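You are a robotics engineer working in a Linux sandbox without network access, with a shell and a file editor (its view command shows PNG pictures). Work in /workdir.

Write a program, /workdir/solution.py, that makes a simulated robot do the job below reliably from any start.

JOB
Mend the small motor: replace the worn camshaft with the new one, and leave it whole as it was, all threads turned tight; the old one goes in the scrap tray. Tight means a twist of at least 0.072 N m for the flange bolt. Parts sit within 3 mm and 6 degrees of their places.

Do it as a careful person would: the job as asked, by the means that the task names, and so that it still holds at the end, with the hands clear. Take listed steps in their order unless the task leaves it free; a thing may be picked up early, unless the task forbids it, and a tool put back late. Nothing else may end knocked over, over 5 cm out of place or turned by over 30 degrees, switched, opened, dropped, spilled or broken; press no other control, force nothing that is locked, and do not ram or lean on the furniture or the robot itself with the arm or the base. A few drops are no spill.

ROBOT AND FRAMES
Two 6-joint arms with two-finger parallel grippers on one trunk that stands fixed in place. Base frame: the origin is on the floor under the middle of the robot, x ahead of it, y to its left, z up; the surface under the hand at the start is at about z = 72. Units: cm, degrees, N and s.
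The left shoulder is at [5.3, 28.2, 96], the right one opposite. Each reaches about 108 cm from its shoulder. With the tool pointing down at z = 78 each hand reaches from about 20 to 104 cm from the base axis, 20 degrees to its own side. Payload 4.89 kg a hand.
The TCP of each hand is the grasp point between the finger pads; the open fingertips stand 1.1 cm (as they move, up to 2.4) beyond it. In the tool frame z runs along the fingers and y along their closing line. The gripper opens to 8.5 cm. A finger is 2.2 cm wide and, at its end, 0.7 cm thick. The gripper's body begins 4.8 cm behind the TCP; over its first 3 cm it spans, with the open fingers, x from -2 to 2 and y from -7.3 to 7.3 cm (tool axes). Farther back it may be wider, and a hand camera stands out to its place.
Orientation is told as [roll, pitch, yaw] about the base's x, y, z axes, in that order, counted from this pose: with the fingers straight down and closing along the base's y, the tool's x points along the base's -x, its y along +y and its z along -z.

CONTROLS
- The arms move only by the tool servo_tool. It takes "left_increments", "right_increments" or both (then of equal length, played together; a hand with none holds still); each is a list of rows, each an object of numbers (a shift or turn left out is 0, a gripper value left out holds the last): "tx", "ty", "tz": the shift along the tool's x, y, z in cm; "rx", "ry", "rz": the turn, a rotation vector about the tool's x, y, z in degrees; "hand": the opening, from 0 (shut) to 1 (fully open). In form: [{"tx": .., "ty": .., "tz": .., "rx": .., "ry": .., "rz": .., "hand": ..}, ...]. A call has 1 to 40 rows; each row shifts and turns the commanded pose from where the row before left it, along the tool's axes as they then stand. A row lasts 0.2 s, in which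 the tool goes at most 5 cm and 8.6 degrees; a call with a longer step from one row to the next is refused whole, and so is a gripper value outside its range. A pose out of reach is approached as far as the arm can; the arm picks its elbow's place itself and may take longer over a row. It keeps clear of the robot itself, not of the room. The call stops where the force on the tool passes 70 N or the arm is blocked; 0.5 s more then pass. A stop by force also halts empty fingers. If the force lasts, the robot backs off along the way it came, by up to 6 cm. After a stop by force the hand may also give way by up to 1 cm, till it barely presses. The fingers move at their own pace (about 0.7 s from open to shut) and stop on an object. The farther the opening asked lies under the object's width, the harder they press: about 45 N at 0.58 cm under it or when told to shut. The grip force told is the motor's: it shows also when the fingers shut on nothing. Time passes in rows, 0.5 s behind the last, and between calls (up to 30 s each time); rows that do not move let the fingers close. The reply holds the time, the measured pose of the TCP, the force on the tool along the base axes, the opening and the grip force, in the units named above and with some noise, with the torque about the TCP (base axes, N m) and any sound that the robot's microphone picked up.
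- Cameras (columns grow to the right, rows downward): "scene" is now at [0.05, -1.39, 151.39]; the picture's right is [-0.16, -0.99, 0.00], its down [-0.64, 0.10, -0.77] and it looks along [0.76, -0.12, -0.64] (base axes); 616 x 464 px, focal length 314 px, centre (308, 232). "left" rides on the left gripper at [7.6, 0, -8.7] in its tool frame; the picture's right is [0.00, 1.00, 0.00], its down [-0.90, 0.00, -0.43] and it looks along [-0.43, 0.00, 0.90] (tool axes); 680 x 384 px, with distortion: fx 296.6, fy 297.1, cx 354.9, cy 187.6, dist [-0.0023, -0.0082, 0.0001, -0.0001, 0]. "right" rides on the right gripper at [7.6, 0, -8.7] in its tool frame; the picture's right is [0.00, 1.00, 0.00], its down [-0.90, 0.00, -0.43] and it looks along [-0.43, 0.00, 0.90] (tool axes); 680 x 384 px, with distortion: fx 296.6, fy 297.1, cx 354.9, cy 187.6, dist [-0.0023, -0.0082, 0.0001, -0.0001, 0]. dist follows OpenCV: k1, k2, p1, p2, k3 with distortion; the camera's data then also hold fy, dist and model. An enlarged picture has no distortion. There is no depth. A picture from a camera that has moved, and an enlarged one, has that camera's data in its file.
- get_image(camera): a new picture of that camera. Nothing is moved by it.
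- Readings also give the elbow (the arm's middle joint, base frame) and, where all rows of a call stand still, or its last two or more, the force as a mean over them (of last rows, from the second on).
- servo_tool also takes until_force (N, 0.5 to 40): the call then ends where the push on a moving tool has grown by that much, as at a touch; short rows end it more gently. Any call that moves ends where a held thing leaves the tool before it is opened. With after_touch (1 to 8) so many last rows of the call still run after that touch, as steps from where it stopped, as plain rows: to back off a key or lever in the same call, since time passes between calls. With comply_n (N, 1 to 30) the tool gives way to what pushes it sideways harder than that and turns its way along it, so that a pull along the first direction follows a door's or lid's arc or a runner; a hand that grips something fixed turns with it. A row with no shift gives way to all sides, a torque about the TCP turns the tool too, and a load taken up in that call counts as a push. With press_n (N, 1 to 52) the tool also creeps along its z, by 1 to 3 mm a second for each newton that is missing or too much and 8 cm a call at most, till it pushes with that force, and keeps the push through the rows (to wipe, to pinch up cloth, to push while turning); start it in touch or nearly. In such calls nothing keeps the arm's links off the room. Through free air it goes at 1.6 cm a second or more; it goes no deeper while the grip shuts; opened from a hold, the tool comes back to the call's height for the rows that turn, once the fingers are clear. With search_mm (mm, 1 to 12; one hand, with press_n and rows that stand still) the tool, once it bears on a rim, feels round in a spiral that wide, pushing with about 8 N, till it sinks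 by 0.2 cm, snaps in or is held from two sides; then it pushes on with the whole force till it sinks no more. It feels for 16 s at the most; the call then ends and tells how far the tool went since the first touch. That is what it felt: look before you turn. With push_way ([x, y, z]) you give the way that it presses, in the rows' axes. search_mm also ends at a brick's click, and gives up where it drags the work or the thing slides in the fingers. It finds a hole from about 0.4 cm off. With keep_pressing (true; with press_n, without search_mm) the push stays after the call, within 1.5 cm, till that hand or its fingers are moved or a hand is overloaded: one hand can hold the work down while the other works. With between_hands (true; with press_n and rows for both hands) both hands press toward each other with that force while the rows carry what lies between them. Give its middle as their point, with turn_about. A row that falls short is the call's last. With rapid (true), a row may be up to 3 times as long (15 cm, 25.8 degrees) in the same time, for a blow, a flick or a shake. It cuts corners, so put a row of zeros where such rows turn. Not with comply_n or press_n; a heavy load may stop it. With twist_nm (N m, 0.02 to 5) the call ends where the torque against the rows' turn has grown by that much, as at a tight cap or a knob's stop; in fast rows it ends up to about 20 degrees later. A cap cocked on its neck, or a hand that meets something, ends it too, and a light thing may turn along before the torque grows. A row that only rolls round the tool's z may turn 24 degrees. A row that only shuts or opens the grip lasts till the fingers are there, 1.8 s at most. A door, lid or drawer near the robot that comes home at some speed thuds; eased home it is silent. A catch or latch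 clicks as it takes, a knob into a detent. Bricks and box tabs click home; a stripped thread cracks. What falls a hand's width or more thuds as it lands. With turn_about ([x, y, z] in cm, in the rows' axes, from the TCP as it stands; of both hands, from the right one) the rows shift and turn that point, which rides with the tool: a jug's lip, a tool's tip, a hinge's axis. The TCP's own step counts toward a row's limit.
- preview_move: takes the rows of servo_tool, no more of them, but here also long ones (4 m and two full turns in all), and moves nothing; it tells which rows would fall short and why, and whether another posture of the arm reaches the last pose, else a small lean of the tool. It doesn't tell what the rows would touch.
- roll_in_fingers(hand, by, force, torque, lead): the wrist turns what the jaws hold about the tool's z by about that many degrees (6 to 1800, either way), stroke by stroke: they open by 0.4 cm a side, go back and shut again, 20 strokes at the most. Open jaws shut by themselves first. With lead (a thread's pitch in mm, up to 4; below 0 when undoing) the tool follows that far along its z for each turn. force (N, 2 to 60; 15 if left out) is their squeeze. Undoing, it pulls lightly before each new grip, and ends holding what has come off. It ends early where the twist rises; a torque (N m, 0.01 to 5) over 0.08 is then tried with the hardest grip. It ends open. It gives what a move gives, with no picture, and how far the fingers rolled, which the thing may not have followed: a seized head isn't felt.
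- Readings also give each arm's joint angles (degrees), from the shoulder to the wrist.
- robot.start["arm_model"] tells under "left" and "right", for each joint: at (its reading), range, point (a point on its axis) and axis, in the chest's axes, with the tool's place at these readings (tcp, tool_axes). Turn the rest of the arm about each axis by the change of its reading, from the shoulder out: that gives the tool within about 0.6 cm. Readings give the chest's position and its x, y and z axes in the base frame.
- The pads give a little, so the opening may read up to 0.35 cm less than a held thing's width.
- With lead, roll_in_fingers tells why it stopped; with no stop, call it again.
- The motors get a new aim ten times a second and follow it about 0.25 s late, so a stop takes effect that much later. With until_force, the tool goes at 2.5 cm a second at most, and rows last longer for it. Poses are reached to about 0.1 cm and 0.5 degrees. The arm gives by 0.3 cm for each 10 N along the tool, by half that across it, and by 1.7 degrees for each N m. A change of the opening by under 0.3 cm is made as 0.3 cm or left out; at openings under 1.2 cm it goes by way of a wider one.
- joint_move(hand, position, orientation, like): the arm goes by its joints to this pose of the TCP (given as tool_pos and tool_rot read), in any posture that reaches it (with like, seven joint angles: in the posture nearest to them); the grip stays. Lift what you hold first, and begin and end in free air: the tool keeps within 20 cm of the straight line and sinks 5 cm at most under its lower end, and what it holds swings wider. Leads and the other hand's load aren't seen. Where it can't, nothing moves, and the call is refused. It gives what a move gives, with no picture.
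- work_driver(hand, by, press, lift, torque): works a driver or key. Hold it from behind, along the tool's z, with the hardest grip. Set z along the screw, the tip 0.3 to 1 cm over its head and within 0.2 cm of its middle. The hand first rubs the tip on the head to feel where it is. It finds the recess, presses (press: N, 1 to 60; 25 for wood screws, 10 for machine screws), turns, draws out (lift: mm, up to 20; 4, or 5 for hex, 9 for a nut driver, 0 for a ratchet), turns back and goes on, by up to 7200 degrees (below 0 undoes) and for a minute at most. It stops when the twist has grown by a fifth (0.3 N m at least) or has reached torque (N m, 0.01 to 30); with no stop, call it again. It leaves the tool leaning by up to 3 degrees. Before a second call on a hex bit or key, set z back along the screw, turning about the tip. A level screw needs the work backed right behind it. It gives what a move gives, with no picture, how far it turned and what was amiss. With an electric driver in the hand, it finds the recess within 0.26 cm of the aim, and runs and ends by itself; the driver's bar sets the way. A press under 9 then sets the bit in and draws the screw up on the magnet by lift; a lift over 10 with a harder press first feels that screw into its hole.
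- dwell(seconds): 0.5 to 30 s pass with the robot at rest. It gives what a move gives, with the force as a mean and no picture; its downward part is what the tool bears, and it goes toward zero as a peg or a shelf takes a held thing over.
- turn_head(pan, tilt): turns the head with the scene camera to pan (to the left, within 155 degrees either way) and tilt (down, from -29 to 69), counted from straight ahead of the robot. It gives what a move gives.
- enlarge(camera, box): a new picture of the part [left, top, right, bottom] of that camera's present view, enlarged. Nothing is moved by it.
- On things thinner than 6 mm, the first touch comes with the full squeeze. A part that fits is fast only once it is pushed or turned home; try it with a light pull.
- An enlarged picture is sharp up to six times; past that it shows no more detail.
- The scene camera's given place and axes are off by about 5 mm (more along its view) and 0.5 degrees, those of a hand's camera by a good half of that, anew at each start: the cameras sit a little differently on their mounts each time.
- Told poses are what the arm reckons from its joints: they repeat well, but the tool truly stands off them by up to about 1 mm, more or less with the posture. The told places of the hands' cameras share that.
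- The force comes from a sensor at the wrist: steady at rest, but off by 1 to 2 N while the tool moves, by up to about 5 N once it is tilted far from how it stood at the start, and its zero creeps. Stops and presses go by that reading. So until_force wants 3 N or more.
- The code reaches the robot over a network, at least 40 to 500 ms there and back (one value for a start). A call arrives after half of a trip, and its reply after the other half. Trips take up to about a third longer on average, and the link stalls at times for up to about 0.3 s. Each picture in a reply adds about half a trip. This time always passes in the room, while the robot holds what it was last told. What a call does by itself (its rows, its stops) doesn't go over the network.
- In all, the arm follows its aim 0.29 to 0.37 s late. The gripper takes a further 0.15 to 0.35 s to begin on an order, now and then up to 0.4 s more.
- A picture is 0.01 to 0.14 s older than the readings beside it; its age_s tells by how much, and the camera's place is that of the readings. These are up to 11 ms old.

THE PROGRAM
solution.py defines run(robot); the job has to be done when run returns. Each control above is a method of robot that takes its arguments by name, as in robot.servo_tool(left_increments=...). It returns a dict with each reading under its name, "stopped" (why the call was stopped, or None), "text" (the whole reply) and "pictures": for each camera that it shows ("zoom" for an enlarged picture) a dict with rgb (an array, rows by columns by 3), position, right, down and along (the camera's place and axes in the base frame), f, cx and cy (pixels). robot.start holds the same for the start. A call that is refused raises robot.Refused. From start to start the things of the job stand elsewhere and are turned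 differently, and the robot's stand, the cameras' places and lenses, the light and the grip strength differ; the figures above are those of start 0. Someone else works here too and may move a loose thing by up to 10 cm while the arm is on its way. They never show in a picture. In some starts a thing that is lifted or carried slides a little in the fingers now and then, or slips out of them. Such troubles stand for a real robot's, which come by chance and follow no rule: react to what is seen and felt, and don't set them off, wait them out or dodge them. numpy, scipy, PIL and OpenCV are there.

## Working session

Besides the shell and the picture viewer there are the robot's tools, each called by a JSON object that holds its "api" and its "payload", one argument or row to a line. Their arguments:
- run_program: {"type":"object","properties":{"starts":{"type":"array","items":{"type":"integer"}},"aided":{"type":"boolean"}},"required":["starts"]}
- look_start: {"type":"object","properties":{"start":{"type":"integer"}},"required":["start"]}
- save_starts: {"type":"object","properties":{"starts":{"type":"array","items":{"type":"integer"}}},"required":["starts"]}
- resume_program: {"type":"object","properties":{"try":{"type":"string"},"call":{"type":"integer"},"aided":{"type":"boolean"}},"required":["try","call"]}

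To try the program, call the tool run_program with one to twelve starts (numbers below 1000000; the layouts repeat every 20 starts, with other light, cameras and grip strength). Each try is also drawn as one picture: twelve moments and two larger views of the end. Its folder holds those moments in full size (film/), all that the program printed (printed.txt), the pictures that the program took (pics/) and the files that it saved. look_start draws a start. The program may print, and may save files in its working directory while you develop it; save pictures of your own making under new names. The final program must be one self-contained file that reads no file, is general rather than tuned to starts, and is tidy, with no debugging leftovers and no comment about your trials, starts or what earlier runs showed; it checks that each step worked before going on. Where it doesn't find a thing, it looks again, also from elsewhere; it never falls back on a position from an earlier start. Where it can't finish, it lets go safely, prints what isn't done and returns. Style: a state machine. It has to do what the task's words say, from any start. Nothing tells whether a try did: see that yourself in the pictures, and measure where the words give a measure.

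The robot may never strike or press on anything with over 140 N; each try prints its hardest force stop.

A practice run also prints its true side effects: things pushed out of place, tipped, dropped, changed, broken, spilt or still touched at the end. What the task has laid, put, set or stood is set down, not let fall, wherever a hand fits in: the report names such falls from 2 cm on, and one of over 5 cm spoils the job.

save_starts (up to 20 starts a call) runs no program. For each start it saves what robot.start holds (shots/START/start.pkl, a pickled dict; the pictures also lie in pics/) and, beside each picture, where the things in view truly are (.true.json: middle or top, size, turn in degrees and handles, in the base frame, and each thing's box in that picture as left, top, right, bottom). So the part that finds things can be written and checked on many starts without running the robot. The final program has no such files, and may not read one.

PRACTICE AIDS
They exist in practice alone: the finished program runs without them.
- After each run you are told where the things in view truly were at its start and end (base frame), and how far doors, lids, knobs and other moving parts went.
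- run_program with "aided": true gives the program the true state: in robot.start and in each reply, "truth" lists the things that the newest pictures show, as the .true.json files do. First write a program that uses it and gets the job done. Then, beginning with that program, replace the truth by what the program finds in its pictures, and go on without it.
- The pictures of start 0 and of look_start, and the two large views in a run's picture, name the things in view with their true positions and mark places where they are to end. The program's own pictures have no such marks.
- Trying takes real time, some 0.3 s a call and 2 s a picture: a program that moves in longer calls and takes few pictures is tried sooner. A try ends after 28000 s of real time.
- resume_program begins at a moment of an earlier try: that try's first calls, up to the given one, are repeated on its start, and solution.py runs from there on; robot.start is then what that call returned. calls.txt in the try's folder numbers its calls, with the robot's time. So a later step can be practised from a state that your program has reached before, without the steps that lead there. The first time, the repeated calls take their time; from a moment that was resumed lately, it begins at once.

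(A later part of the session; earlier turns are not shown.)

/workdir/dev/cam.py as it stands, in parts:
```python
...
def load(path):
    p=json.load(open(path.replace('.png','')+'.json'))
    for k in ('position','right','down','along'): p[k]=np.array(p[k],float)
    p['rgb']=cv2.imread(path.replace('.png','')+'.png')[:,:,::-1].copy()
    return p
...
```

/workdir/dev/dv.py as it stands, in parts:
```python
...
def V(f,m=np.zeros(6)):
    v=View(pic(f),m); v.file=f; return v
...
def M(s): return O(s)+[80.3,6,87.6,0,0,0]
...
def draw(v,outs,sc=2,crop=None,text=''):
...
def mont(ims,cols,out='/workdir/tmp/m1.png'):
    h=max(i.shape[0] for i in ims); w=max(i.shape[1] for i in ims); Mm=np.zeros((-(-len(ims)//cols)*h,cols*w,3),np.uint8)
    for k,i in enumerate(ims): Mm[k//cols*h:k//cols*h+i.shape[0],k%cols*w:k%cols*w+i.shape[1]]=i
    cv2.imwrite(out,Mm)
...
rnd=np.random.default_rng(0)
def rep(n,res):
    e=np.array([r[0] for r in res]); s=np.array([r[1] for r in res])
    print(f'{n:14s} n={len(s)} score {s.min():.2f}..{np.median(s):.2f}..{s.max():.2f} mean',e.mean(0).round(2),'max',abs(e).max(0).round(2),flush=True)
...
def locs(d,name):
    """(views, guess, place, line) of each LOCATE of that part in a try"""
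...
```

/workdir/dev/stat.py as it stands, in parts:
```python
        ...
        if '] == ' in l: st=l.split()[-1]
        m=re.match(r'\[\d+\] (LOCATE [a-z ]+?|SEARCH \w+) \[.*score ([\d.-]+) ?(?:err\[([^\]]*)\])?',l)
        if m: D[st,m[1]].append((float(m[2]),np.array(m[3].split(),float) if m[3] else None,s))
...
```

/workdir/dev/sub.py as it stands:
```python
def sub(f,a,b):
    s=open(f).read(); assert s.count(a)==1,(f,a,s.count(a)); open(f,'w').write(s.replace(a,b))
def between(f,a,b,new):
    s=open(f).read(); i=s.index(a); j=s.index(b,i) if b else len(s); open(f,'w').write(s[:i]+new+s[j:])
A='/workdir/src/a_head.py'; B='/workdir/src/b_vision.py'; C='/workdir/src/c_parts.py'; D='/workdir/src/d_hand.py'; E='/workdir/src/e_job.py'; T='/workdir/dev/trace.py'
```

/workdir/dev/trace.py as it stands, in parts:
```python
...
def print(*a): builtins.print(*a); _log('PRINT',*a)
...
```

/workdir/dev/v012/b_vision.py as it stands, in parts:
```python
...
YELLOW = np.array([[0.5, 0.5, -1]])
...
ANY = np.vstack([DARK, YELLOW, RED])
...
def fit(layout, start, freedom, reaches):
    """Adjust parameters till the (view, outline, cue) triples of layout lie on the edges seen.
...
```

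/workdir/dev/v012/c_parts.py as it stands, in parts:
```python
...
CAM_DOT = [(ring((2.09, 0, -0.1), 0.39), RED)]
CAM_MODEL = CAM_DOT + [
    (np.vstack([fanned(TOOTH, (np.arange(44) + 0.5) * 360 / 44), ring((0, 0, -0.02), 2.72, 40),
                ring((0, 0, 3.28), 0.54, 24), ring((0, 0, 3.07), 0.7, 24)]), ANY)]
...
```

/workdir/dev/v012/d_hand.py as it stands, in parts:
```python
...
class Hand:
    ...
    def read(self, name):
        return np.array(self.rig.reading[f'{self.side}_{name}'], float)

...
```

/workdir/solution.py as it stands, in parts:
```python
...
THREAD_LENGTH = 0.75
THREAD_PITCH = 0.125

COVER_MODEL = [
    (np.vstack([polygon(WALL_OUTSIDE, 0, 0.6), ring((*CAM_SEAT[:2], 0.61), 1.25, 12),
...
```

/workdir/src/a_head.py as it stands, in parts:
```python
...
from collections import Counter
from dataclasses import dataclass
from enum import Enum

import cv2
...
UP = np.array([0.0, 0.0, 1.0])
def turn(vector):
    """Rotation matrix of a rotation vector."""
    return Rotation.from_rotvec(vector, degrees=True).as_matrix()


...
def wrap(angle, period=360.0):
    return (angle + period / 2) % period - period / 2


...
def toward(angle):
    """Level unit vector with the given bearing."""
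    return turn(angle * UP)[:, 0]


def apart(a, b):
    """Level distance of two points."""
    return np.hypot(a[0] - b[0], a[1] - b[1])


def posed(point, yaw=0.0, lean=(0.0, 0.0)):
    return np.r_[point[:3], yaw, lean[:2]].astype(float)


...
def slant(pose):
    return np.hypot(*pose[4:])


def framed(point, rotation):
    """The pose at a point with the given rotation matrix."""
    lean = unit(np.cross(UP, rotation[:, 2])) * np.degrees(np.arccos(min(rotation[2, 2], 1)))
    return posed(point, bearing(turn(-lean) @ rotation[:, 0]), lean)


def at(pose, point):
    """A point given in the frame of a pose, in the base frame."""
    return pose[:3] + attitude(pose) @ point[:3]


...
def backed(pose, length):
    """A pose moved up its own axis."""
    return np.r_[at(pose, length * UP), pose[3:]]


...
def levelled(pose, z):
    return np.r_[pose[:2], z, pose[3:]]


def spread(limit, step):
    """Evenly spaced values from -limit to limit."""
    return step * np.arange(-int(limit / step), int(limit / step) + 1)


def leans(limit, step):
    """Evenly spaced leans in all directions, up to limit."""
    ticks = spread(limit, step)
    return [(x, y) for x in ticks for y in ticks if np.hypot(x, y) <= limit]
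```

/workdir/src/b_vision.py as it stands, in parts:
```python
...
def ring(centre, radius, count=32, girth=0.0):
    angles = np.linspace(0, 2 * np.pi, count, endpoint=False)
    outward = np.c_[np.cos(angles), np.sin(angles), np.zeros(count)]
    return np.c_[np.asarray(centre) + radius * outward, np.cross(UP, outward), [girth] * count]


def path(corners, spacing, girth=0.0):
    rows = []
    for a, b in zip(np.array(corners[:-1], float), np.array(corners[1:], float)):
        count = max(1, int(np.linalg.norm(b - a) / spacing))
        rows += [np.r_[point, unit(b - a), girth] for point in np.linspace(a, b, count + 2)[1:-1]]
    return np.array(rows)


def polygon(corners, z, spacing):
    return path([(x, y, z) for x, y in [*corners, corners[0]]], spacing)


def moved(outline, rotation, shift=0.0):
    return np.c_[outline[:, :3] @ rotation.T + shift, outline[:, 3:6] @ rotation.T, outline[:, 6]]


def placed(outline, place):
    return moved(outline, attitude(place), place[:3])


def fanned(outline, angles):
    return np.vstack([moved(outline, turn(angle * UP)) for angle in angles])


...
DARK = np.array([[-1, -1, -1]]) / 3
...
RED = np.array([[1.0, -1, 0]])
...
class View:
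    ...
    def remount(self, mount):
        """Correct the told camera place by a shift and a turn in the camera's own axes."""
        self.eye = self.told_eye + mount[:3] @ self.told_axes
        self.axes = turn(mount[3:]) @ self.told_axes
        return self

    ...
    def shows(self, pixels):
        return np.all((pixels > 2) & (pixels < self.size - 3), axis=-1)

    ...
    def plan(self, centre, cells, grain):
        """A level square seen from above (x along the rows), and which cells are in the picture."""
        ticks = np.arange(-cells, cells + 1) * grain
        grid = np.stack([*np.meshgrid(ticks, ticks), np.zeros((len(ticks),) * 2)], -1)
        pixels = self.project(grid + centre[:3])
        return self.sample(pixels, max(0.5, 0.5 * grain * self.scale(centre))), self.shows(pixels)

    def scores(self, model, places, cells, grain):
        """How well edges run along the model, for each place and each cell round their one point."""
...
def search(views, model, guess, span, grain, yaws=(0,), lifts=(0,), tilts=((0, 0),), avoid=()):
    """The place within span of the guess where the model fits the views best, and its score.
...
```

View /workdir/tmp/m1.png

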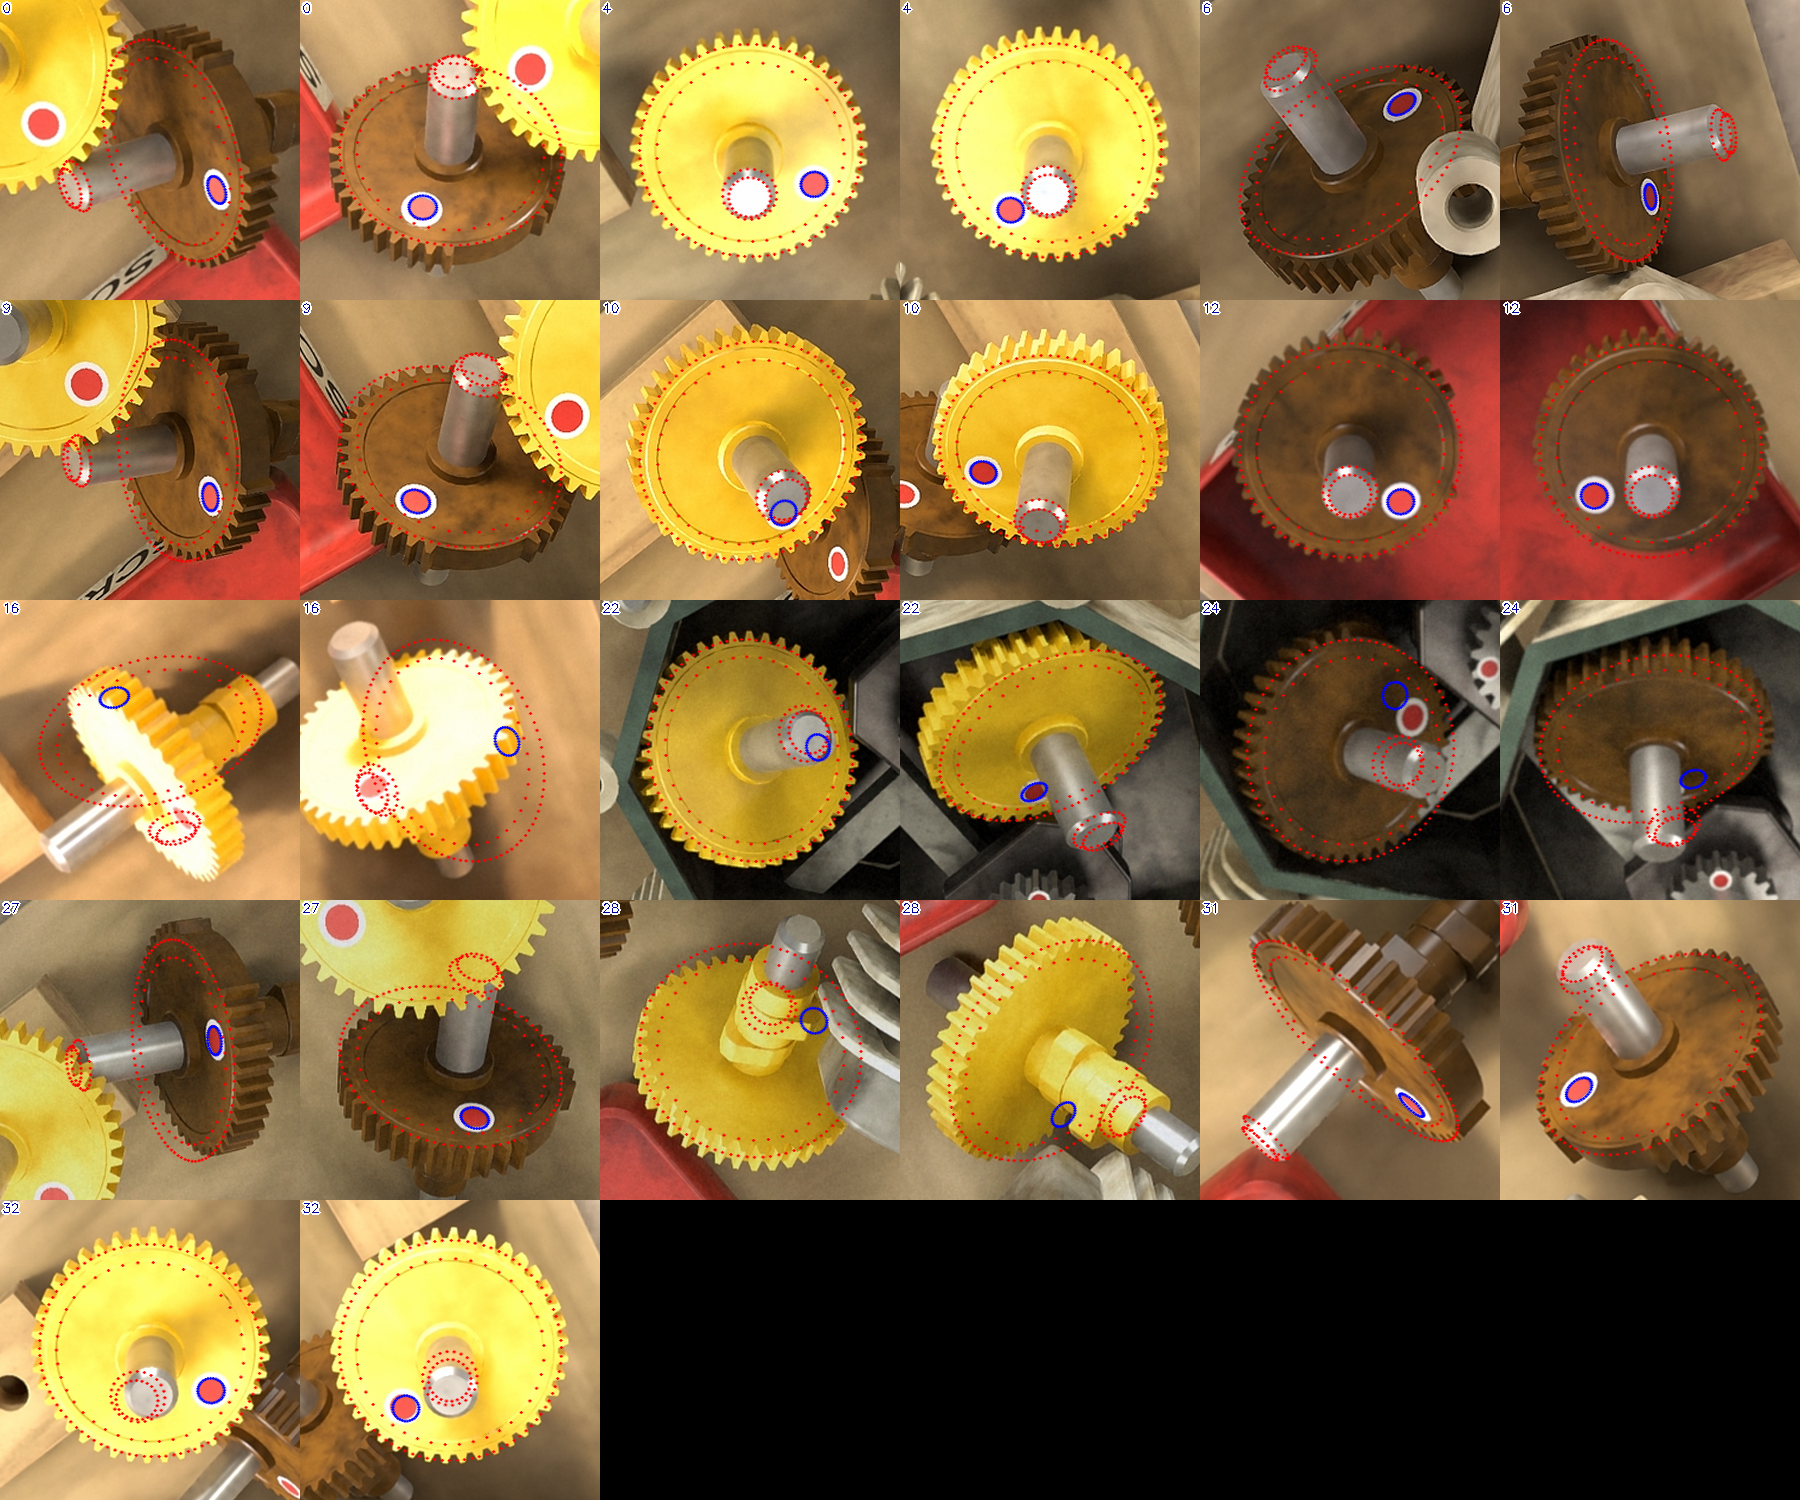

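```bash
cd /workdir && cat > tmp/t3.py <<'E'
exec(open('dev/dv.py').read())
data=pickle.load(open('tmp/fallen.pkl','rb'))
def rod(z0,z1,sp,g=.7): return path([(0,0,z0),(0,0,z1),(0,0,z0)],sp,g)
SH_=np.vstack([ring((0,0,3.1),.68,12),rod(.3,3.2,.35)]); TU=ring((0,0,-.5),2.75,48,.52)
def mk(cue): return [(SH_,-YELLOW),(TU,cue)]
G2=[(np.vstack([SH_,TU]),ANY)]
FINE=CAM_MODEL+[(rod(.3,3.1,.14),ANY)]
def lay(views,model): return lambda x:[(v,placed(o,x),c) for v in views for o,c in model]
ims=[]
for i,x in enumerate(data):
    if 'cam' not in x['name']: continue
    t=x['truth']; vs=[V(f,x['mount']) for f in x['files'][1:]]; g=posed(np.r_[t['centre'][:2]+rnd.uniform(-1,1,2),79.5])
    if t['tilt']<5 and i not in(4,12,32): continue
    out=f"{i:2d} {x['name'][:4]} {t['tilt']:3d} "; t0=time.time()
    def rp(p,s): 
        global out; out+=f"| {s:.2f} {np.linalg.norm(at(p,-1.53*UP)-t['centre']):3.1f} {slant(p):4.1f} "
    m=mk(ANY)
    p,s=search(vs,m,g,3.5,.2,lifts=spread(5,1),tilts=leans(66,13)); rp(p,s)
    fr=[.5,.5,.5,10,5,5]; span=2
    for m,grain,yaws in [(G2,.18,[0]),(G2+CAM_DOT,.12,spread(179,5)),(FINE,.035,spread(13.5,1.5))]:
        p,s=search(vs,m,p,span,grain,yaws,spread(min(span,1.2),4*grain)); span=3.5*grain
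        p,s=search(vs,m,p,span,grain/2 if grain>.1 else grain,lifts=spread(span,span/2),tilts=leans(50*grain,24*grain)); rp(p,s)
    p=fit(lay(vs,m),p,fr,.035*np.array([2.5,1.8,1.3])); rp(*search(vs,m,p,0,.035))
    print(out,'%.0f'%(time.time()-t0),flush=True)
    ims+=[draw(v,[placed(o,p) for o,_ in CAM_MODEL[::-1]],crop=300,text=str(i)) for v in vs]
mont(ims,6)
E
python3 tmp/t3.py
```

```text
 0 worn  52 | 0.65 0.4 46.9 | 0.41 0.4 52.2 | 0.49 0.3 54.3 | 0.31 0.2 53.3 | 0.36 0.1 53.6  13
 4 new    0 | 0.93 0.7  0.0 | 0.58 0.5  6.1 | 0.62 0.6  6.1 | 0.46 0.4  4.9 | 0.49 0.4  4.1  13
 6 worn  63 | 0.62 0.3 65.0 | 0.44 0.5 69.5 | 0.52 0.5 69.7 | 0.26 0.4 68.0 | 0.27 0.4 67.0  14
 9 worn  53 | 0.63 0.4 55.2 | 0.39 0.4 55.2 | 0.48 0.3 53.2 | 0.33 0.2 51.9 | 0.30 0.2 52.8  13
10 new   14 | 0.88 0.2 18.4 | 0.68 0.3 15.6 | 0.51 0.4 15.4 | 0.55 0.1 14.7 | 0.56 0.1 14.2  13
12 worn   0 | 0.92 0.3  0.0 | 0.66 0.3  0.0 | 0.65 0.1  0.0 | 0.55 0.1  0.8 | 0.55 0.1  0.6  14
16 new   63 | 0.56 1.3 65.0 | 0.62 0.3 69.3 | 0.48 0.7 69.4 | 0.26 1.0 69.5 | 0.24 1.1 69.4  13
22 new   32 | 0.83 0.2 29.1 | 0.63 0.4 33.0 | 0.44 0.6 35.7 | 0.32 0.3 34.6 | 0.34 0.3 34.4  14
24 worn  32 | 0.73 0.3 26.0 | 0.51 0.3 30.6 | 0.40 0.7 33.5 | 0.23 0.5 34.4 | 0.22 0.5 34.5  13
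27 worn  63 | 0.60 0.8 65.0 | 0.43 0.3 59.0 | 0.41 0.2 61.3 | 0.31 0.2 60.8 | 0.29 0.1 61.5  13
28 new  128 | 0.60 1.5 65.0 | 0.41 1.4 60.2 | 0.31 1.2 55.3 | 0.15 1.1 54.2 | 0.14 1.2 54.9  13
31 worn  63 | 0.60 0.3 65.0 | 0.41 0.4 69.5 | 0.47 0.7 66.6 | 0.38 0.8 67.4 | 0.38 0.8 68.2  15
32 new    0 | 0.90 0.7  0.0 | 0.62 0.4  6.1 | 0.61 0.3  4.6 | 0.49 0.3  3.0 | 0.53 0.1  1.9  14
```

```bash
cd /workdir && cat > tmp/t3.py <<'E'
exec(open('dev/dv.py').read())
data=pickle.load(open('tmp/fallen.pkl','rb'))
def rod(z0,z1,sp,g=.7): return path([(0,0,z0),(0,0,z1),(0,0,z0)],sp,g)
SH_=np.vstack([ring((0,0,3.1),.68,12),rod(.3,3.2,.35)]); TU=ring((0,0,-.5),2.75,48,.6)
def mk(cue): return [(SH_,-YELLOW),(TU,cue)]
G2=[(np.vstack([ring((0,0,3.15),.65,24),rod(.3,3.1,.14),TU]),ANY)]
FINE=CAM_MODEL+[(rod(.3,3.1,.14),ANY)]
def lay(views,model): return lambda x:[(v,placed(o,x),c) for v in views for o,c in model]
ims=[]
for i,x in enumerate(data):
    if 'cam' not in x['name']: continue
    t=x['truth']; vs=[V(f,x['mount']) for f in x['files'][1:]]; g=posed(np.r_[t['centre'][:2]+rnd.uniform(-1,1,2),79.5])
    if t['tilt']<5 and i not in(4,12,32): continue
    out=f"{i:2d} {x['name'][:4]} {t['tilt']:3d} "; t0=time.time()
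    def rp(p,s): 
        global out; out+=f"| {s:.2f} {np.linalg.norm(at(p,-1.53*UP)-t['centre']):3.1f} {slant(p):4.1f} "
    m=mk(ANY)
    p,s=search(vs,m,g,3.5,.2,lifts=spread(5,1),tilts=leans(66,13)); rp(p,s)
    fr=[.5,.5,.5,10,5,5]; span=2
    for m,grain,yaws in [(G2,.18,[0]),(G2+CAM_DOT,.12,spread(179,5)),(FINE,.035,spread(13.5,1.5))]:
        p,s=search(vs,m,p,span,grain,yaws,spread(min(span,1.2),4*grain)); span=3.5*grain
        p=fit(lay(vs,m),p,fr,grain*np.array([3.5,2.5,1.8,1.8,1.3])); rp(*search(vs,m,p,0,grain))
    print(out,'%.0f'%(time.time()-t0),flush=True)
    ims+=[draw(v,[placed(o,p) for o,_ in CAM_MODEL[::-1]],crop=300,text=str(i)) for v in vs]
mont(ims,6)
E
python3 tmp/t3.py
```

```text
 0 worn  52 | 0.67 0.4 46.9 | 0.63 0.2 49.9 | 0.64 0.2 50.4 | 0.39 0.1 51.9  10
 4 new    0 | 0.92 0.7  0.0 | 0.77 0.1  1.4 | 0.71 0.2  2.2 | 0.55 0.2  1.5  10
 6 worn  63 | 0.64 0.3 65.0 | 0.57 0.1 62.9 | 0.64 0.1 62.1 | 0.40 0.2 61.8  10
 9 worn  53 | 0.63 0.3 55.2 | 0.52 0.3 56.4 | 0.58 0.2 56.8 | 0.37 0.2 55.5  10
10 new   14 | 0.91 0.2 18.4 | 0.87 0.1 13.9 | 0.72 0.1 13.2 | 0.54 0.1 13.8  11
12 worn   0 | 0.90 0.3  0.0 | 0.82 0.2  1.7 | 0.80 0.3  2.6 | 0.53 0.2  1.2  10
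16 new   63 | 0.58 1.3 65.0 | 0.61 0.2 72.3 | 0.52 0.3 72.4 | 0.23 0.4 72.0  10
22 new   32 | 0.83 0.1 29.1 | 0.75 0.2 31.5 | 0.59 0.1 31.5 | 0.41 0.1 32.1  12
24 worn  32 | 0.73 0.4 26.0 | 0.63 0.2 30.8 | 0.53 0.2 31.3 | 0.27 0.1 30.5  11
27 worn  63 | 0.60 0.3 65.0 | 0.51 0.1 60.4 | 0.55 0.1 62.6 | 0.28 0.1 63.9  11
28 new  128 | 0.61 1.5 65.0 | 0.43 1.5 62.2 | 0.32 1.6 63.1 | 0.09 1.7 62.9  11
31 worn  63 | 0.66 0.3 65.0 | 0.49 0.1 62.3 | 0.53 0.1 62.9 | 0.42 0.1 63.1  10
32 new    0 | 0.89 0.7  0.0 | 0.81 0.1  0.9 | 0.75 0.2  2.3 | 0.51 0.2  1.7  10
```

```bash
cd /workdir && cat > src/c_parts.py <<'E'
# ------------------------------------------------------------------ the parts
# The motor's frame, which the cover shares, lies on the crank's axis in the cover's top face.
# A camshaft's lies in the top face of its gear, with x toward the red dot; the others' on top.

BOLT_HEADS = [(7.68, -4.23, 1.0), (-7.55, 6.66, 1.0), (-3.78, -10.11, 1.0), (5.77, 8.09, 1.0)]
WALL_OUTSIDE = [(7.15, 6.44), (5.61, 7.56), (-5.65, 7.55), (-7.0, 6.37), (-7.0, -5.94),
                (-3.55, -9.55), (2.25, -9.8), (7.14, -4.03)]
WALL_INSIDE = [(6.49, 6.05), (5.2, 6.94), (-4.95, 6.95), (-6.44, 5.44), (-6.42, -5.69),
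               (-3.28, -8.98), (1.99, -9.2), (6.53, -3.79)]
CYLINDER = [(0.5, -9.8), (3.7, -15.5), (5.2, -16.2), (10.0, -12.3), (10.9, -9.8), (7.1, -4.5)]
CAM_SEAT = (-1.21, -4.82, -3.17)
COLLAR_SEAT = 0.89      # over the gear's face
CRANK_TOP = 4.4
MOTOR_HEIGHT = 14.1     # of the cover's face over the board
BOARD_HEIGHT = 1.5
TRAY_HEIGHT = 3.2       # of its rim over the board
THREAD_LENGTH = 0.75
THREAD_PITCH = 0.125

COVER_MODEL = [
    (np.vstack([polygon(WALL_OUTSIDE, 0, 0.6), ring((*CAM_SEAT[:2], 0.61), 1.25, 12),
                fanned(polygon([(3, -0.14), (6, -0.14), (6, 0.14), (3, 0.14)], 0.15, 0.9),
                       (3.9, 50.1, 96.2, 186.4, -50.8))]), ANY),
    (np.vstack([ring((0, 0, 1.44), 1.77, 40), ring((-3.82, 4.22, 0.99), 1.14, 28)]), DARK)]
CASE_MODEL = [
    (np.vstack([ring((x, y, -2.8), 0.94, 12) for x, y, _ in BOLT_HEADS]
               + [ring((0, 0, CRANK_TOP), 0.8, 12)]), ANY),
    (np.vstack([polygon(WALL_OUTSIDE, -2.8, 0.6), polygon(WALL_INSIDE, -2.8, 0.6)]), DARK)]
BOLT_MODEL = [
    (np.vstack([polygon([0.68 * toward(angle)[:2] for angle in range(0, 360, 60)], 0, 0.1),
                ring((0, 0, -0.79), 0.85, 24)]), ANY)]
COLLAR_MODEL = [(np.vstack([ring((0, 0, 0), 1.19), ring((0, 0, 0), 0.75)]), ANY)]
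COPPER_RING = [(ring((0, 0, -0.2), 1.22), YELLOW), (ring((0, 0, -0.2), 0.66, 20), -YELLOW)]
TRAY_MODEL = [(polygon([(8.4, -7.3), (8.4, 7.3), (-8.4, 7.3), (-8.4, -7.3)], 0, 0.8), RED)]
CRANK_DOT = [(ring((0, 0, -0.08), 0.22), RED)]
MOTOR_SKYLINE = np.vstack([outline for outline, _ in CASE_MODEL] + [polygon(CYLINDER, -3, 0.8)])

SHAFT_END = ring((0, 0, 3.15), 0.65, 24)
SHAFT_SIDES = path([(0, 0, 0.3), (0, 0, 3.1), (0, 0, 0.3)], 0.14, girth=0.7)
GEAR_RIM = ring((0, 0, -0.5), 2.75, 48, girth=0.6)
TOOTH = np.vstack([path([(3.05, -0.16, 0), (3.38, -0.05, 0)], 1),
                   path([(3.38, 0.05, 0), (3.05, 0.16, 0)], 1)])
CAM_DOT = [(ring((2.09, 0, -0.1), 0.39), RED)]
CAM_BODY = [(np.vstack([SHAFT_END, SHAFT_SIDES, GEAR_RIM]), ANY)]
CAM_MODEL = CAM_DOT + [
    (np.vstack([fanned(TOOTH, (np.arange(44) + 0.5) * 360 / 44), ring((0, 0, -0.02), 2.72, 40),
                ring((0, 0, 3.28), 0.54, 24), ring((0, 0, 3.07), 0.7, 24), SHAFT_SIDES]), ANY)]
STEEL_IN_GEAR = [(np.vstack([SHAFT_END, SHAFT_SIDES])[::2], -YELLOW), (GEAR_RIM, ANY)]
YELLOW_GEAR = [(SHAFT_END, ANY), (GEAR_RIM, YELLOW)]


@dataclass(frozen=True, eq=False)
class Part:
    name: str
    radius: float           # what a picture of it has to show
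    hover: float            # height of the fingertips over it for a close look
    least: float            # score from which it counts as seen
    passes: list            # (model, grain, yaws) from coarse to fine
    sketch: dict = None     # how to search for it when it has gone astray
    topples: bool = False   # whether it can come to rest aslant
    width: float = 0.0      # between the fingers
    opening: float = 8.5    # of the fingers round it
    depth: float = 0.0      # of the fingertips under its origin, in the grip
    turns: tuple = tuple(range(0, 360, 30))     # yaws of the hand on it; the first is the best
    pitches: tuple = (0,)   # leans of the hand on it, about the line in which the fingers close
    top: float = 0.0        # its height over its origin
    foot: float = 0.0       # its origin's height over what it stands on
    carry: float = 0.0      # its height over the motor's origin on the way
    lead: float = 0.0       # height over its seat from which it is felt in
    push: float = 0.0       # N, to seat it
    play: float = 180.0     # how far it may be turned in its seat

    def grasps(self):
        """The poses, in its own frame, in which a hand can hold it."""
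        for yaw, pitch in product(self.turns, self.pitches):
            lean = turn([0, pitch, 0])
            pad = (FINGER_WIDTH / 2 * np.abs(lean[2]).sum() - self.depth) * UP
            yield backed(framed(pad, turn(yaw * UP) @ lean), -FINGER_WIDTH / 2)

    def is_home(self, place, seat):
        return (apart(place, seat) < 0.2 and -0.4 < place[2] - seat[2] < 0.25 and not slant(place)
                and abs(wrap(place[3] - seat[3])) <= self.play)


CASE = Part('open case', radius=12, hover=8.5, least=0.5,
            passes=[(CASE_MODEL, 0.1, spread(4.5, 1.5))])
BOLT = Part('bolt', radius=2.5, hover=3.5, least=0.42,
            passes=[(BOLT_MODEL, 0.07, spread(30, 10)), (BOLT_MODEL, 0.03, spread(9, 3))],
            width=1.2, opening=2.1, depth=0.6)
COVER = Part('cover', radius=12, hover=8.5, least=0.42,
             passes=[(COVER_MODEL, 0.2, spread(9, 3)), (COVER_MODEL, 0.08, spread(2, 1))],
             sketch=dict(model=COVER_MODEL, grain=0.4, yaws=spread(42, 6), lifts=range(0, 15, 2),
                         tilts=leans(45, 15)),
             topples=True, width=4.8, opening=5.7, depth=-0.1, turns=(12,),
             top=2.4, foot=2.8, carry=9.8, lead=8.8, push=14, play=1.5)
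COLLAR = Part('collar', radius=3.5, hover=5, least=0.45,
              passes=[(COLLAR_MODEL, 0.07, [0]), (COLLAR_MODEL, 0.035, [0])],
              sketch=dict(model=COPPER_RING, grain=0.12, lifts=(-0.7, 0.7, 11.7)),
              width=2.4, opening=3.6, depth=0.7, pitches=(0, -15, 15, -30, 30),
              foot=0.6, carry=6.2, lead=4.2, push=5)
WORN = Part('worn camshaft', radius=6, hover=7.5, least=0.25,
            passes=[(CAM_BODY, 0.18, [0]), (CAM_BODY + CAM_DOT, 0.12, spread(179, 5)),
                    (CAM_MODEL, 0.035, spread(13.5, 1.5))],
            sketch=dict(model=STEEL_IN_GEAR, grain=0.2, lifts=range(-4, 9), tilts=leans(66, 13)),
            topples=True, width=1.4, opening=2.6, depth=-0.8, pitches=(0, -20, 20, 40, 60),
            top=3.3, foot=6.33, carry=6.5, lead=5, push=6, play=3)
NEW = replace(WORN, name='new camshaft')


def locate(views, part, guess):
    """The place of a part that lies within about 2 cm of the guess, and how well it shows."""
    def layout(x):
        return [(view, placed(outline, x), cue) for view in views for outline, cue in model]

    place = guess
    for sway in (5, 0) if part.topples else (0,):
        place, span = posed(place, place[3], place[4:] * bool(sway)), 2.0
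        for model, grain, yaws in part.passes:
            lifts = spread(min(span, 1.2), 4 * grain)
            place, _ = search(views, model, place, span, grain, yaws, lifts)
            place = fit(layout, place, [0.5, 0.5, 0.5, 10 * (len(yaws) > 1), sway, sway],
                        grain * np.array([3, 2.2, 1.7, 1.3]))
            span = 3.5 * grain
        if slant(place) > 5:
            break
    return search(views, model, place, 0, grain)


def finger_model(gap):
    """The pale strips on the sides of the fully open fingers, in the tool's frame."""
    strips, ends = [], []
    for side in (1, -1):
        inner, outer = side * (gap / 2 + 0.184), side * (gap / 2 + 0.712)
        corners = [(inner, 0.746), (inner, -2.67), (outer, -2.67), (outer, -0.75)]
        strips.append(path([(1.095, y, z) for y, z in corners[::side]], 0.1))
        ends.append(path([(1.095, inner, 0.746), (1.095, outer, 0.746)], 0.07))
    return [(np.vstack(strips), -DARK), (np.vstack(ends), ANY)]


def calibrate_mount(views, fingers, motor):
    """A hand camera's mount, the motor's place and its score, from views of cover and fingers.

    fingers holds the finger model for each view, in the base frame.
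    """
    middle = posed(fingers[0][0][0].mean(0))
    model = [(moved(outline, np.eye(3), -middle[:3]), cue) for outline, cue in fingers[0]]
    seen, _ = search([views[0].remount(np.zeros(6))], model, middle, 1.2, 0.04,
                     lifts=spread(1.4, 0.15))
    mount = np.r_[views[0].told_axes @ (middle - seen)[:3], 0, 0, 0]
    views = [view.remount(mount) for view in views]
    motor, _ = search(views, COVER_MODEL, motor, 4, 0.15, spread(4.5, 1.5), spread(3, 0.5))

    def layout(x):
        cover = [(placed(outline, posed(x, x[3])), cue) for outline, cue in COVER_MODEL]
        return [(view.remount(x[4:]), *piece)
                for view, hand in zip(views, fingers) for piece in cover + hand]

    x = fit(layout, np.r_[motor[:4], mount], [1, 1, 1, 3] + [0.3] * 6, (0.3, 0.2, 0.15, 0.1, 0.1))
    motor, mount = posed(x, x[3]), x[4:]
    return (mount, *search([view.remount(mount) for view in views], COVER_MODEL, motor, 0, 0.08))


def clutter(view, place, radius):
    """The share of a level square that shows strong edges."""
    image, seen = view.plan(place, int(radius / 0.3), 0.3)
    edges = np.linalg.norm(np.gradient(image, axis=(0, 1)), axis=(0, 3)) > 0.15
    return np.mean(edges | ~seen)


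def tray_filling(view, tray):
    """The share of the tray's inside that is not red."""
    redness = view.plan(tray, 30, 0.2)[0] @ RED[0]
    return np.mean(redness < 0.6 * np.median(redness))


E
python3 - <<'E'
exec(open('dev/sub.py').read())
sub(A,"from dataclasses import dataclass\nfrom enum import Enum\n","from dataclasses import dataclass, replace\nfrom enum import Enum\nfrom itertools import product\n")
sub(C,"THREAD_PITCH = 0.125\n","THREAD_PITCH = 0.125\nFINGER_WIDTH = 2.2\n")
E
cat > tmp/t4.py <<'E'
exec(open('dev/dv.py').read())
data=pickle.load(open('tmp/fallen.pkl','rb'))
ims=[]
for i,x in enumerate(data):
    if sys.argv[1] not in x['name']: continue
    part=COVER if 'cover' in x['name'] else WORN; off=np.array((.1,-1.0,-.2) if part is COVER else (0,0,-1.53))
    t=x['truth']; v,*vs=[V(f,x['mount']) for f in x['files']]
    out=f"{i:2d} {x['name'][:4]} {t['tilt']:3d} "; t0=time.time()
    def rp(p,s): 
        global out; out+=f"| {s:.2f} {apart(at(p,off),t['centre']):3.1f} {at(p,off)[2]-t['centre'][2]:4.1f} {slant(p):4.1f} "
    z=72.75+part.foot
    av=[(at(M(x['s']),np.array((-4.8,-23.5,0))),3)]*('worn' in x['name'])+[(at(M(x['s']),np.array((11,-29,0))),8)]*('new' in x['name'])
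    p,s=search([v],guess=posed(np.r_[t['centre'][:2]+rnd.uniform(-5,5,2),z]),span=14,avoid=av,**part.sketch); rp(p,s); t1=time.time()
    if apart(p,t['centre'])>4: p=posed(t['centre'])
    p,s=search(vs,guess=posed(levelled(p,z)),span=3.5,**part.sketch); rp(p,s); t2=time.time()
    p,s=locate(vs,part,p); rp(p,s); t3=time.time()
    p,s=locate(vs,part,p); rp(p,s)
    q,s=locate(vs,part,posed(p,p[3])); rp(q,s)
    print(out,'%.0f %.0f %.0f'%(t1-t0,t2-t1,t3-t2),flush=True)
    ims+=[draw(v,[placed(o,p) for o,_ in part.passes[-1][0][::(1 if part is COVER else -1)]],crop=300,text=str(i)) for v in vs]
mont(ims,6,'tmp/m_%s.png'%sys.argv[1])
E
(OMP_NUM_THREADS=1 timeout 560 python3 tmp/t4.py cover > tmp/o1.txt 2>&1 &  OMP_NUM_THREADS=1 timeout 560 python3 tmp/t4.py cam > tmp/o2.txt 2>&1; wait); cat tmp/o1.txt tmp/o2.txt
```

```text
 2 side   0 | 0.60 0.2 -0.8  0.0 | 0.61 0.3 -0.8  0.0 | 0.77 0.1 -0.0  0.0 | 0.77 0.1 -0.0  0.0 | 0.77 0.1 -0.0  0.0  22 24 3
 5 side 172 | 0.66 10.6 12.8 45.0 | 0.35 2.5  0.8 45.0 | 0.22 2.3  0.3 45.4 | 0.27 2.5  0.3 44.1 | 0.23 1.9 -1.1  6.6  23 23 2
 8 side  41 | 0.52 0.3  2.4 42.4 | 0.48 0.0  0.3 33.5 | 0.51 0.1  0.1 38.0 | 0.63 0.1 -0.0 41.0 | 0.22 1.0 -1.2  0.0  21 24 3
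11 side 172 | 0.66 14.7  8.8 45.0 | 0.37 1.3  0.6 33.5 | 0.23 1.1  2.4 34.4 | 0.25 1.0  2.2 34.7 | 0.22 1.9  2.2  0.0  26 21 1
14 side  38 | 0.58 0.2 -0.4 30.0 | 0.48 0.2 -0.4 30.0 | 0.67 0.1 -0.0 38.3 | 0.67 0.1 -0.0 38.3 | 0.21 1.1  0.7  0.0  20 24 3
17 side   0 | 0.61 0.6 -0.8  0.0 | 0.58 0.1 -0.8  0.0 | 0.79 0.2  0.0  0.0 | 0.79 0.2  0.0  0.0 | 0.79 0.2  0.0  0.0  23 23 3
20 side 171 | 0.60 13.4 12.8 45.0 | 0.35 1.2  0.7 42.4 | 0.21 0.7  1.6 42.1 | 0.22 1.0  1.1 42.9 | 0.21 2.4 -0.7  0.0  23 25 2
23 side  25 | 0.60 0.6 -1.9 30.0 | 0.59 0.2  0.1 30.0 | 0.74 0.0 -0.0 24.7 | 0.74 0.0 -0.0 24.7 | 0.32 0.5 -1.1  0.0  20 24 2
26 side 172 | 0.58 6.4 10.8 45.0 | 0.35 1.4  0.6 33.5 | 0.23 1.6  0.4 35.0 | 0.25 1.6  1.6 38.3 | 0.20 0.7  0.6  0.0  19 19 2
29 side 169 | 0.58 12.4  8.9 45.0 | 0.37 1.4  0.7 33.5 | 0.27 1.3 -0.1 34.4 | 0.26 1.3 -0.2 34.4 | 0.21 1.8  0.0  0.0  22 25 2
 0 worn  52 | 0.66 1.1 -0.2 18.4 | 0.70 0.3  0.2 46.9 | 0.40 0.1 -0.0 51.9 | 0.39 0.1 -0.1 51.5 | 0.17 1.0 -2.1  5.3  10 6 4
 1 new    0 | 0.91 1.2  1.9 18.4 | 0.93 0.2 -0.2  0.0 | 0.57 0.1  0.0  0.0 | 0.57 0.1  0.0  0.0 | 0.57 0.1  0.0  0.0  10 6 8
 3 worn   1 | 0.65 19.3  3.5 65.0 | 0.64 0.3 -0.4  0.0 | 0.46 0.1  0.0  0.0 | 0.46 0.1  0.0  0.0 | 0.46 0.1  0.0  0.0  9 6 8
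 4 new    0 | 0.90 0.5 -0.8  0.0 | 0.93 0.2  0.2  0.0 | 0.57 0.0  0.1  0.0 | 0.57 0.0  0.0  0.0 | 0.56 0.0  0.0  0.0  9 6 8
 6 worn  63 | 0.70 0.1  0.3 65.0 | 0.63 0.1  0.3 65.0 | 0.43 0.1 -0.2 61.4 | 0.42 0.1 -0.2 61.2 | 0.14 2.6 -3.8  0.0  11 7 4
 7 new    0 | 0.90 0.6 -1.3 13.0 | 0.95 0.0 -0.4  0.0 | 0.57 0.0  0.0  0.0 | 0.57 0.0  0.0  0.0 | 0.56 0.0  0.0  0.0  9 6 7
 9 worn  53 | 0.64 0.6 -2.8 36.8 | 0.66 0.3  0.5 55.2 | 0.37 0.1  0.0 54.1 | 0.37 0.2  0.1 55.5 | 0.19 0.9 -2.7  0.0  10 6 4
10 new   14 | 0.87 0.1  0.4 13.0 | 0.89 0.3  0.4 18.4 | 0.55 0.0  0.1 14.5 | 0.54 0.1  0.1 13.8 | 0.28 0.5 -0.3  0.0  11 6 4
12 worn   0 | 0.86 0.3 -0.2  0.0 | 0.92 0.2 -0.2  0.0 | 0.54 0.1  0.1  0.0 | 0.53 0.1  0.1  0.0 | 0.53 0.1  0.1  0.0  10 6 8
13 new    1 | 0.96 0.4 -0.4  0.0 | 0.96 0.3  0.6  0.0 | 0.54 0.1  0.1  0.0 | 0.54 0.1  0.1  0.0 | 0.55 0.1  0.1  0.0  10 6 8
15 worn   0 | 0.81 0.3 -0.1 13.0 | 0.91 0.1 -0.2  0.0 | 0.55 0.1  0.0  0.0 | 0.54 0.1  0.0  0.0 | 0.54 0.1  0.0  0.0  10 6 7
16 new   63 | 0.74 12.4  6.5 13.0 | 0.55 0.4  0.3 65.0 | 0.39 0.1  0.1 63.6 | 0.39 0.1  0.1 63.6 | 0.11 1.7 -0.8  0.0  10 6 4
18 worn   0 | 0.84 0.8 -1.4  0.0 | 0.86 0.1 -0.4  0.0 | 0.58 0.0  0.1  0.0 | 0.58 0.0  0.1  0.0 | 0.57 0.0  0.1  0.0  8 5 6
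19 new    0 | 0.86 0.5 -0.1 18.4 | 0.94 0.0 -0.2  0.0 | 0.60 0.0  0.1  0.0 | 0.60 0.0  0.1  0.0 | 0.60 0.0  0.1  0.0  10 6 8
21 worn   0 | 0.91 0.5 -1.2  0.0 | 0.91 0.1 -0.2  0.0 | 0.55 0.1  0.0  0.0 | 0.55 0.1  0.0  0.0 | 0.54 0.1  0.0  0.0  10 6 9
```

```bash
cd /workdir && python3 - <<'E'
exec(open('dev/sub.py').read())
between(B,"def search(views","def fit(layout",'''def matches(views, model, guess, span, grain, yaws=(0,), lifts=(0,), tilts=((0, 0),)):
    """The places within span of the guess where the model fits the views, with their scores.

    The best comes first.  yaws, lifts and tilts are tried in addition to the guess's own.
    """
    cells = int(span / grain)
    xs, ys = np.meshgrid(*(middle + grain * np.arange(-cells, cells + 1) for middle in guess[:2]))
    best, winners = np.full(xs.shape, -1.0), np.zeros((*xs.shape, 6))
    for lift in lifts:
        places = guess + [[0, 0, lift, yaw, *tilt] for yaw, tilt in product(yaws, tilts)]
        total = np.mean([view.scores(model, places, cells, grain) for view in views], axis=0)
        better = total.max(0) > best
        best[better], winners[better] = total.max(0)[better], places[total.argmax(0)][better]
    while best.max() > -1:
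        cell = np.unravel_index(best.argmax(), best.shape)
        place = np.r_[xs[cell], ys[cell], winners[cell][2:]]
        yield place, best[cell]
        best[apart((xs, ys), place) < 12 * grain] = -1


def search(*arguments, **options):
    """The best of the matches."""
    return next(matches(*arguments, **options))


''')
between(C,"    place = guess\n    for sway","def finger_model",'''    place = guess
    for sway in (5, 0) if part.topples else (0,):
        place, span = posed(place, place[3], place[4:] * bool(sway)), 2.0
        for model, grain, yaws in part.passes:
            lifts, tilts = spread(min(span, 1.2), 4 * grain), leans(1.5 * span * sway, 10)
            place, _ = search(views, model, place, span, grain, yaws, lifts, tilts)
            place = fit(layout, place, [0.5, 0.5, 0.5, 10 * (len(yaws) > 1), sway, sway],
                        grain * np.array([3, 2.2, 1.7, 1.3]))
            span = 3.5 * grain
        if slant(place) > sway:
            break
    return search(views, model, place, 0, grain)


''')
E
cat > tmp/t5.py <<'E'
exec(open('dev/dv.py').read())
P={p.name:p for p in (BOLT,COVER,COLLAR,WORN,NEW,CASE)}
for name in sys.argv[1:]:
    res=[];old=[]
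    for d in sorted(glob.glob('runs/012_*')):
        for n,(vs,g,p,l) in enumerate(locs(d[5:],name)):
            if name=='bolt' and n%3: continue
            sc=float(re.search(r'score (\S+)',l).group(1))
            m=re.search(r'err\[([^\]]*)\]',l); e=np.array(m.group(1).split(),float) if m else p-M(int(d.split('start')[1]))[:4]
            q,s=locate(vs,P[name],posed(g,g[3]))
            if sc<.36 or abs(e[:3]).max()>.6: print('   absent',name,d,sc,'->',round(s,2)); continue
            dd=q[:4]-p; dd[3]=wrap(dd[3],60 if name=='bolt' else 360)
            res.append((np.r_[e+dd,slant(q)],s)); old.append((e,sc))
    rep('old '+name,old); rep('new '+name,res)
E
(OMP_NUM_THREADS=1 timeout 570 python3 tmp/t5.py cover bolt collar "open case" > tmp/o1.txt 2>&1 &  OMP_NUM_THREADS=1 timeout 570 python3 tmp/t5.py "worn camshaft" "new camshaft" > tmp/o2.txt 2>&1; wait); cat tmp/o1.txt tmp/o2.txt
```

```text
old cover      n=38 score 0.63..0.67..0.81 mean [ 0.01 -0.04  0.01 -0.06] max [0.11 0.12 0.09 0.44]
new cover      n=38 score 0.62..0.67..0.81 mean [ 0.01 -0.04  0.01 -0.06  0.  ] max [0.11 0.12 0.09 0.45 0.  ]
old bolt       n=48 score 0.67..0.76..0.79 mean [-0.03 -0.03 -0.01 -0.05] max [0.13 0.12 0.13 3.32]
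new bolt       n=48 score 0.68..0.75..0.79 mean [-0.03 -0.03 -0.01 -0.1   0.  ] max [0.13 0.12 0.13 2.68 0.  ]
old collar     n=38 score 0.51..0.58..0.94 mean [-0.02 -0.01 -0.06  0.  ] max [0.09 0.17 0.23 0.  ]
new collar     n=38 score 0.51..0.58..0.95 mean [-0.02 -0.01 -0.05  0.    0.  ] max [0.08 0.17 0.25 0.   0.  ]
old open case  n=39 score 0.67..0.81..0.88 mean [-0.02 -0.02 -0.01 -0.03] max [0.14 0.13 0.13 0.27]
new open case  n=39 score 0.67..0.81..0.88 mean [-0.02 -0.02 -0.01 -0.03  0.  ] max [0.14 0.13 0.13 0.27 0.  ]
old worn camshaft n=12 score 0.44..0.49..0.52 mean [-0.02 -0.    0.03 -0.13] max [0.06 0.14 0.15 1.15]
new worn camshaft n=12 score 0.52..0.54..0.57 mean [-0.02 -0.01  0.04  0.34  0.  ] max [0.07 0.14 0.13 0.98 0.  ]
old new camshaft n=42 score 0.44..0.51..0.59 mean [-0.02  0.    0.04 -0.04] max [0.11 0.16 0.14 1.69]
new new camshaft n=42 score 0.51..0.56..0.64 mean [-0.02  0.    0.04  0.08  0.  ] max [0.12 0.16 0.14 1.3  0.  ]
```

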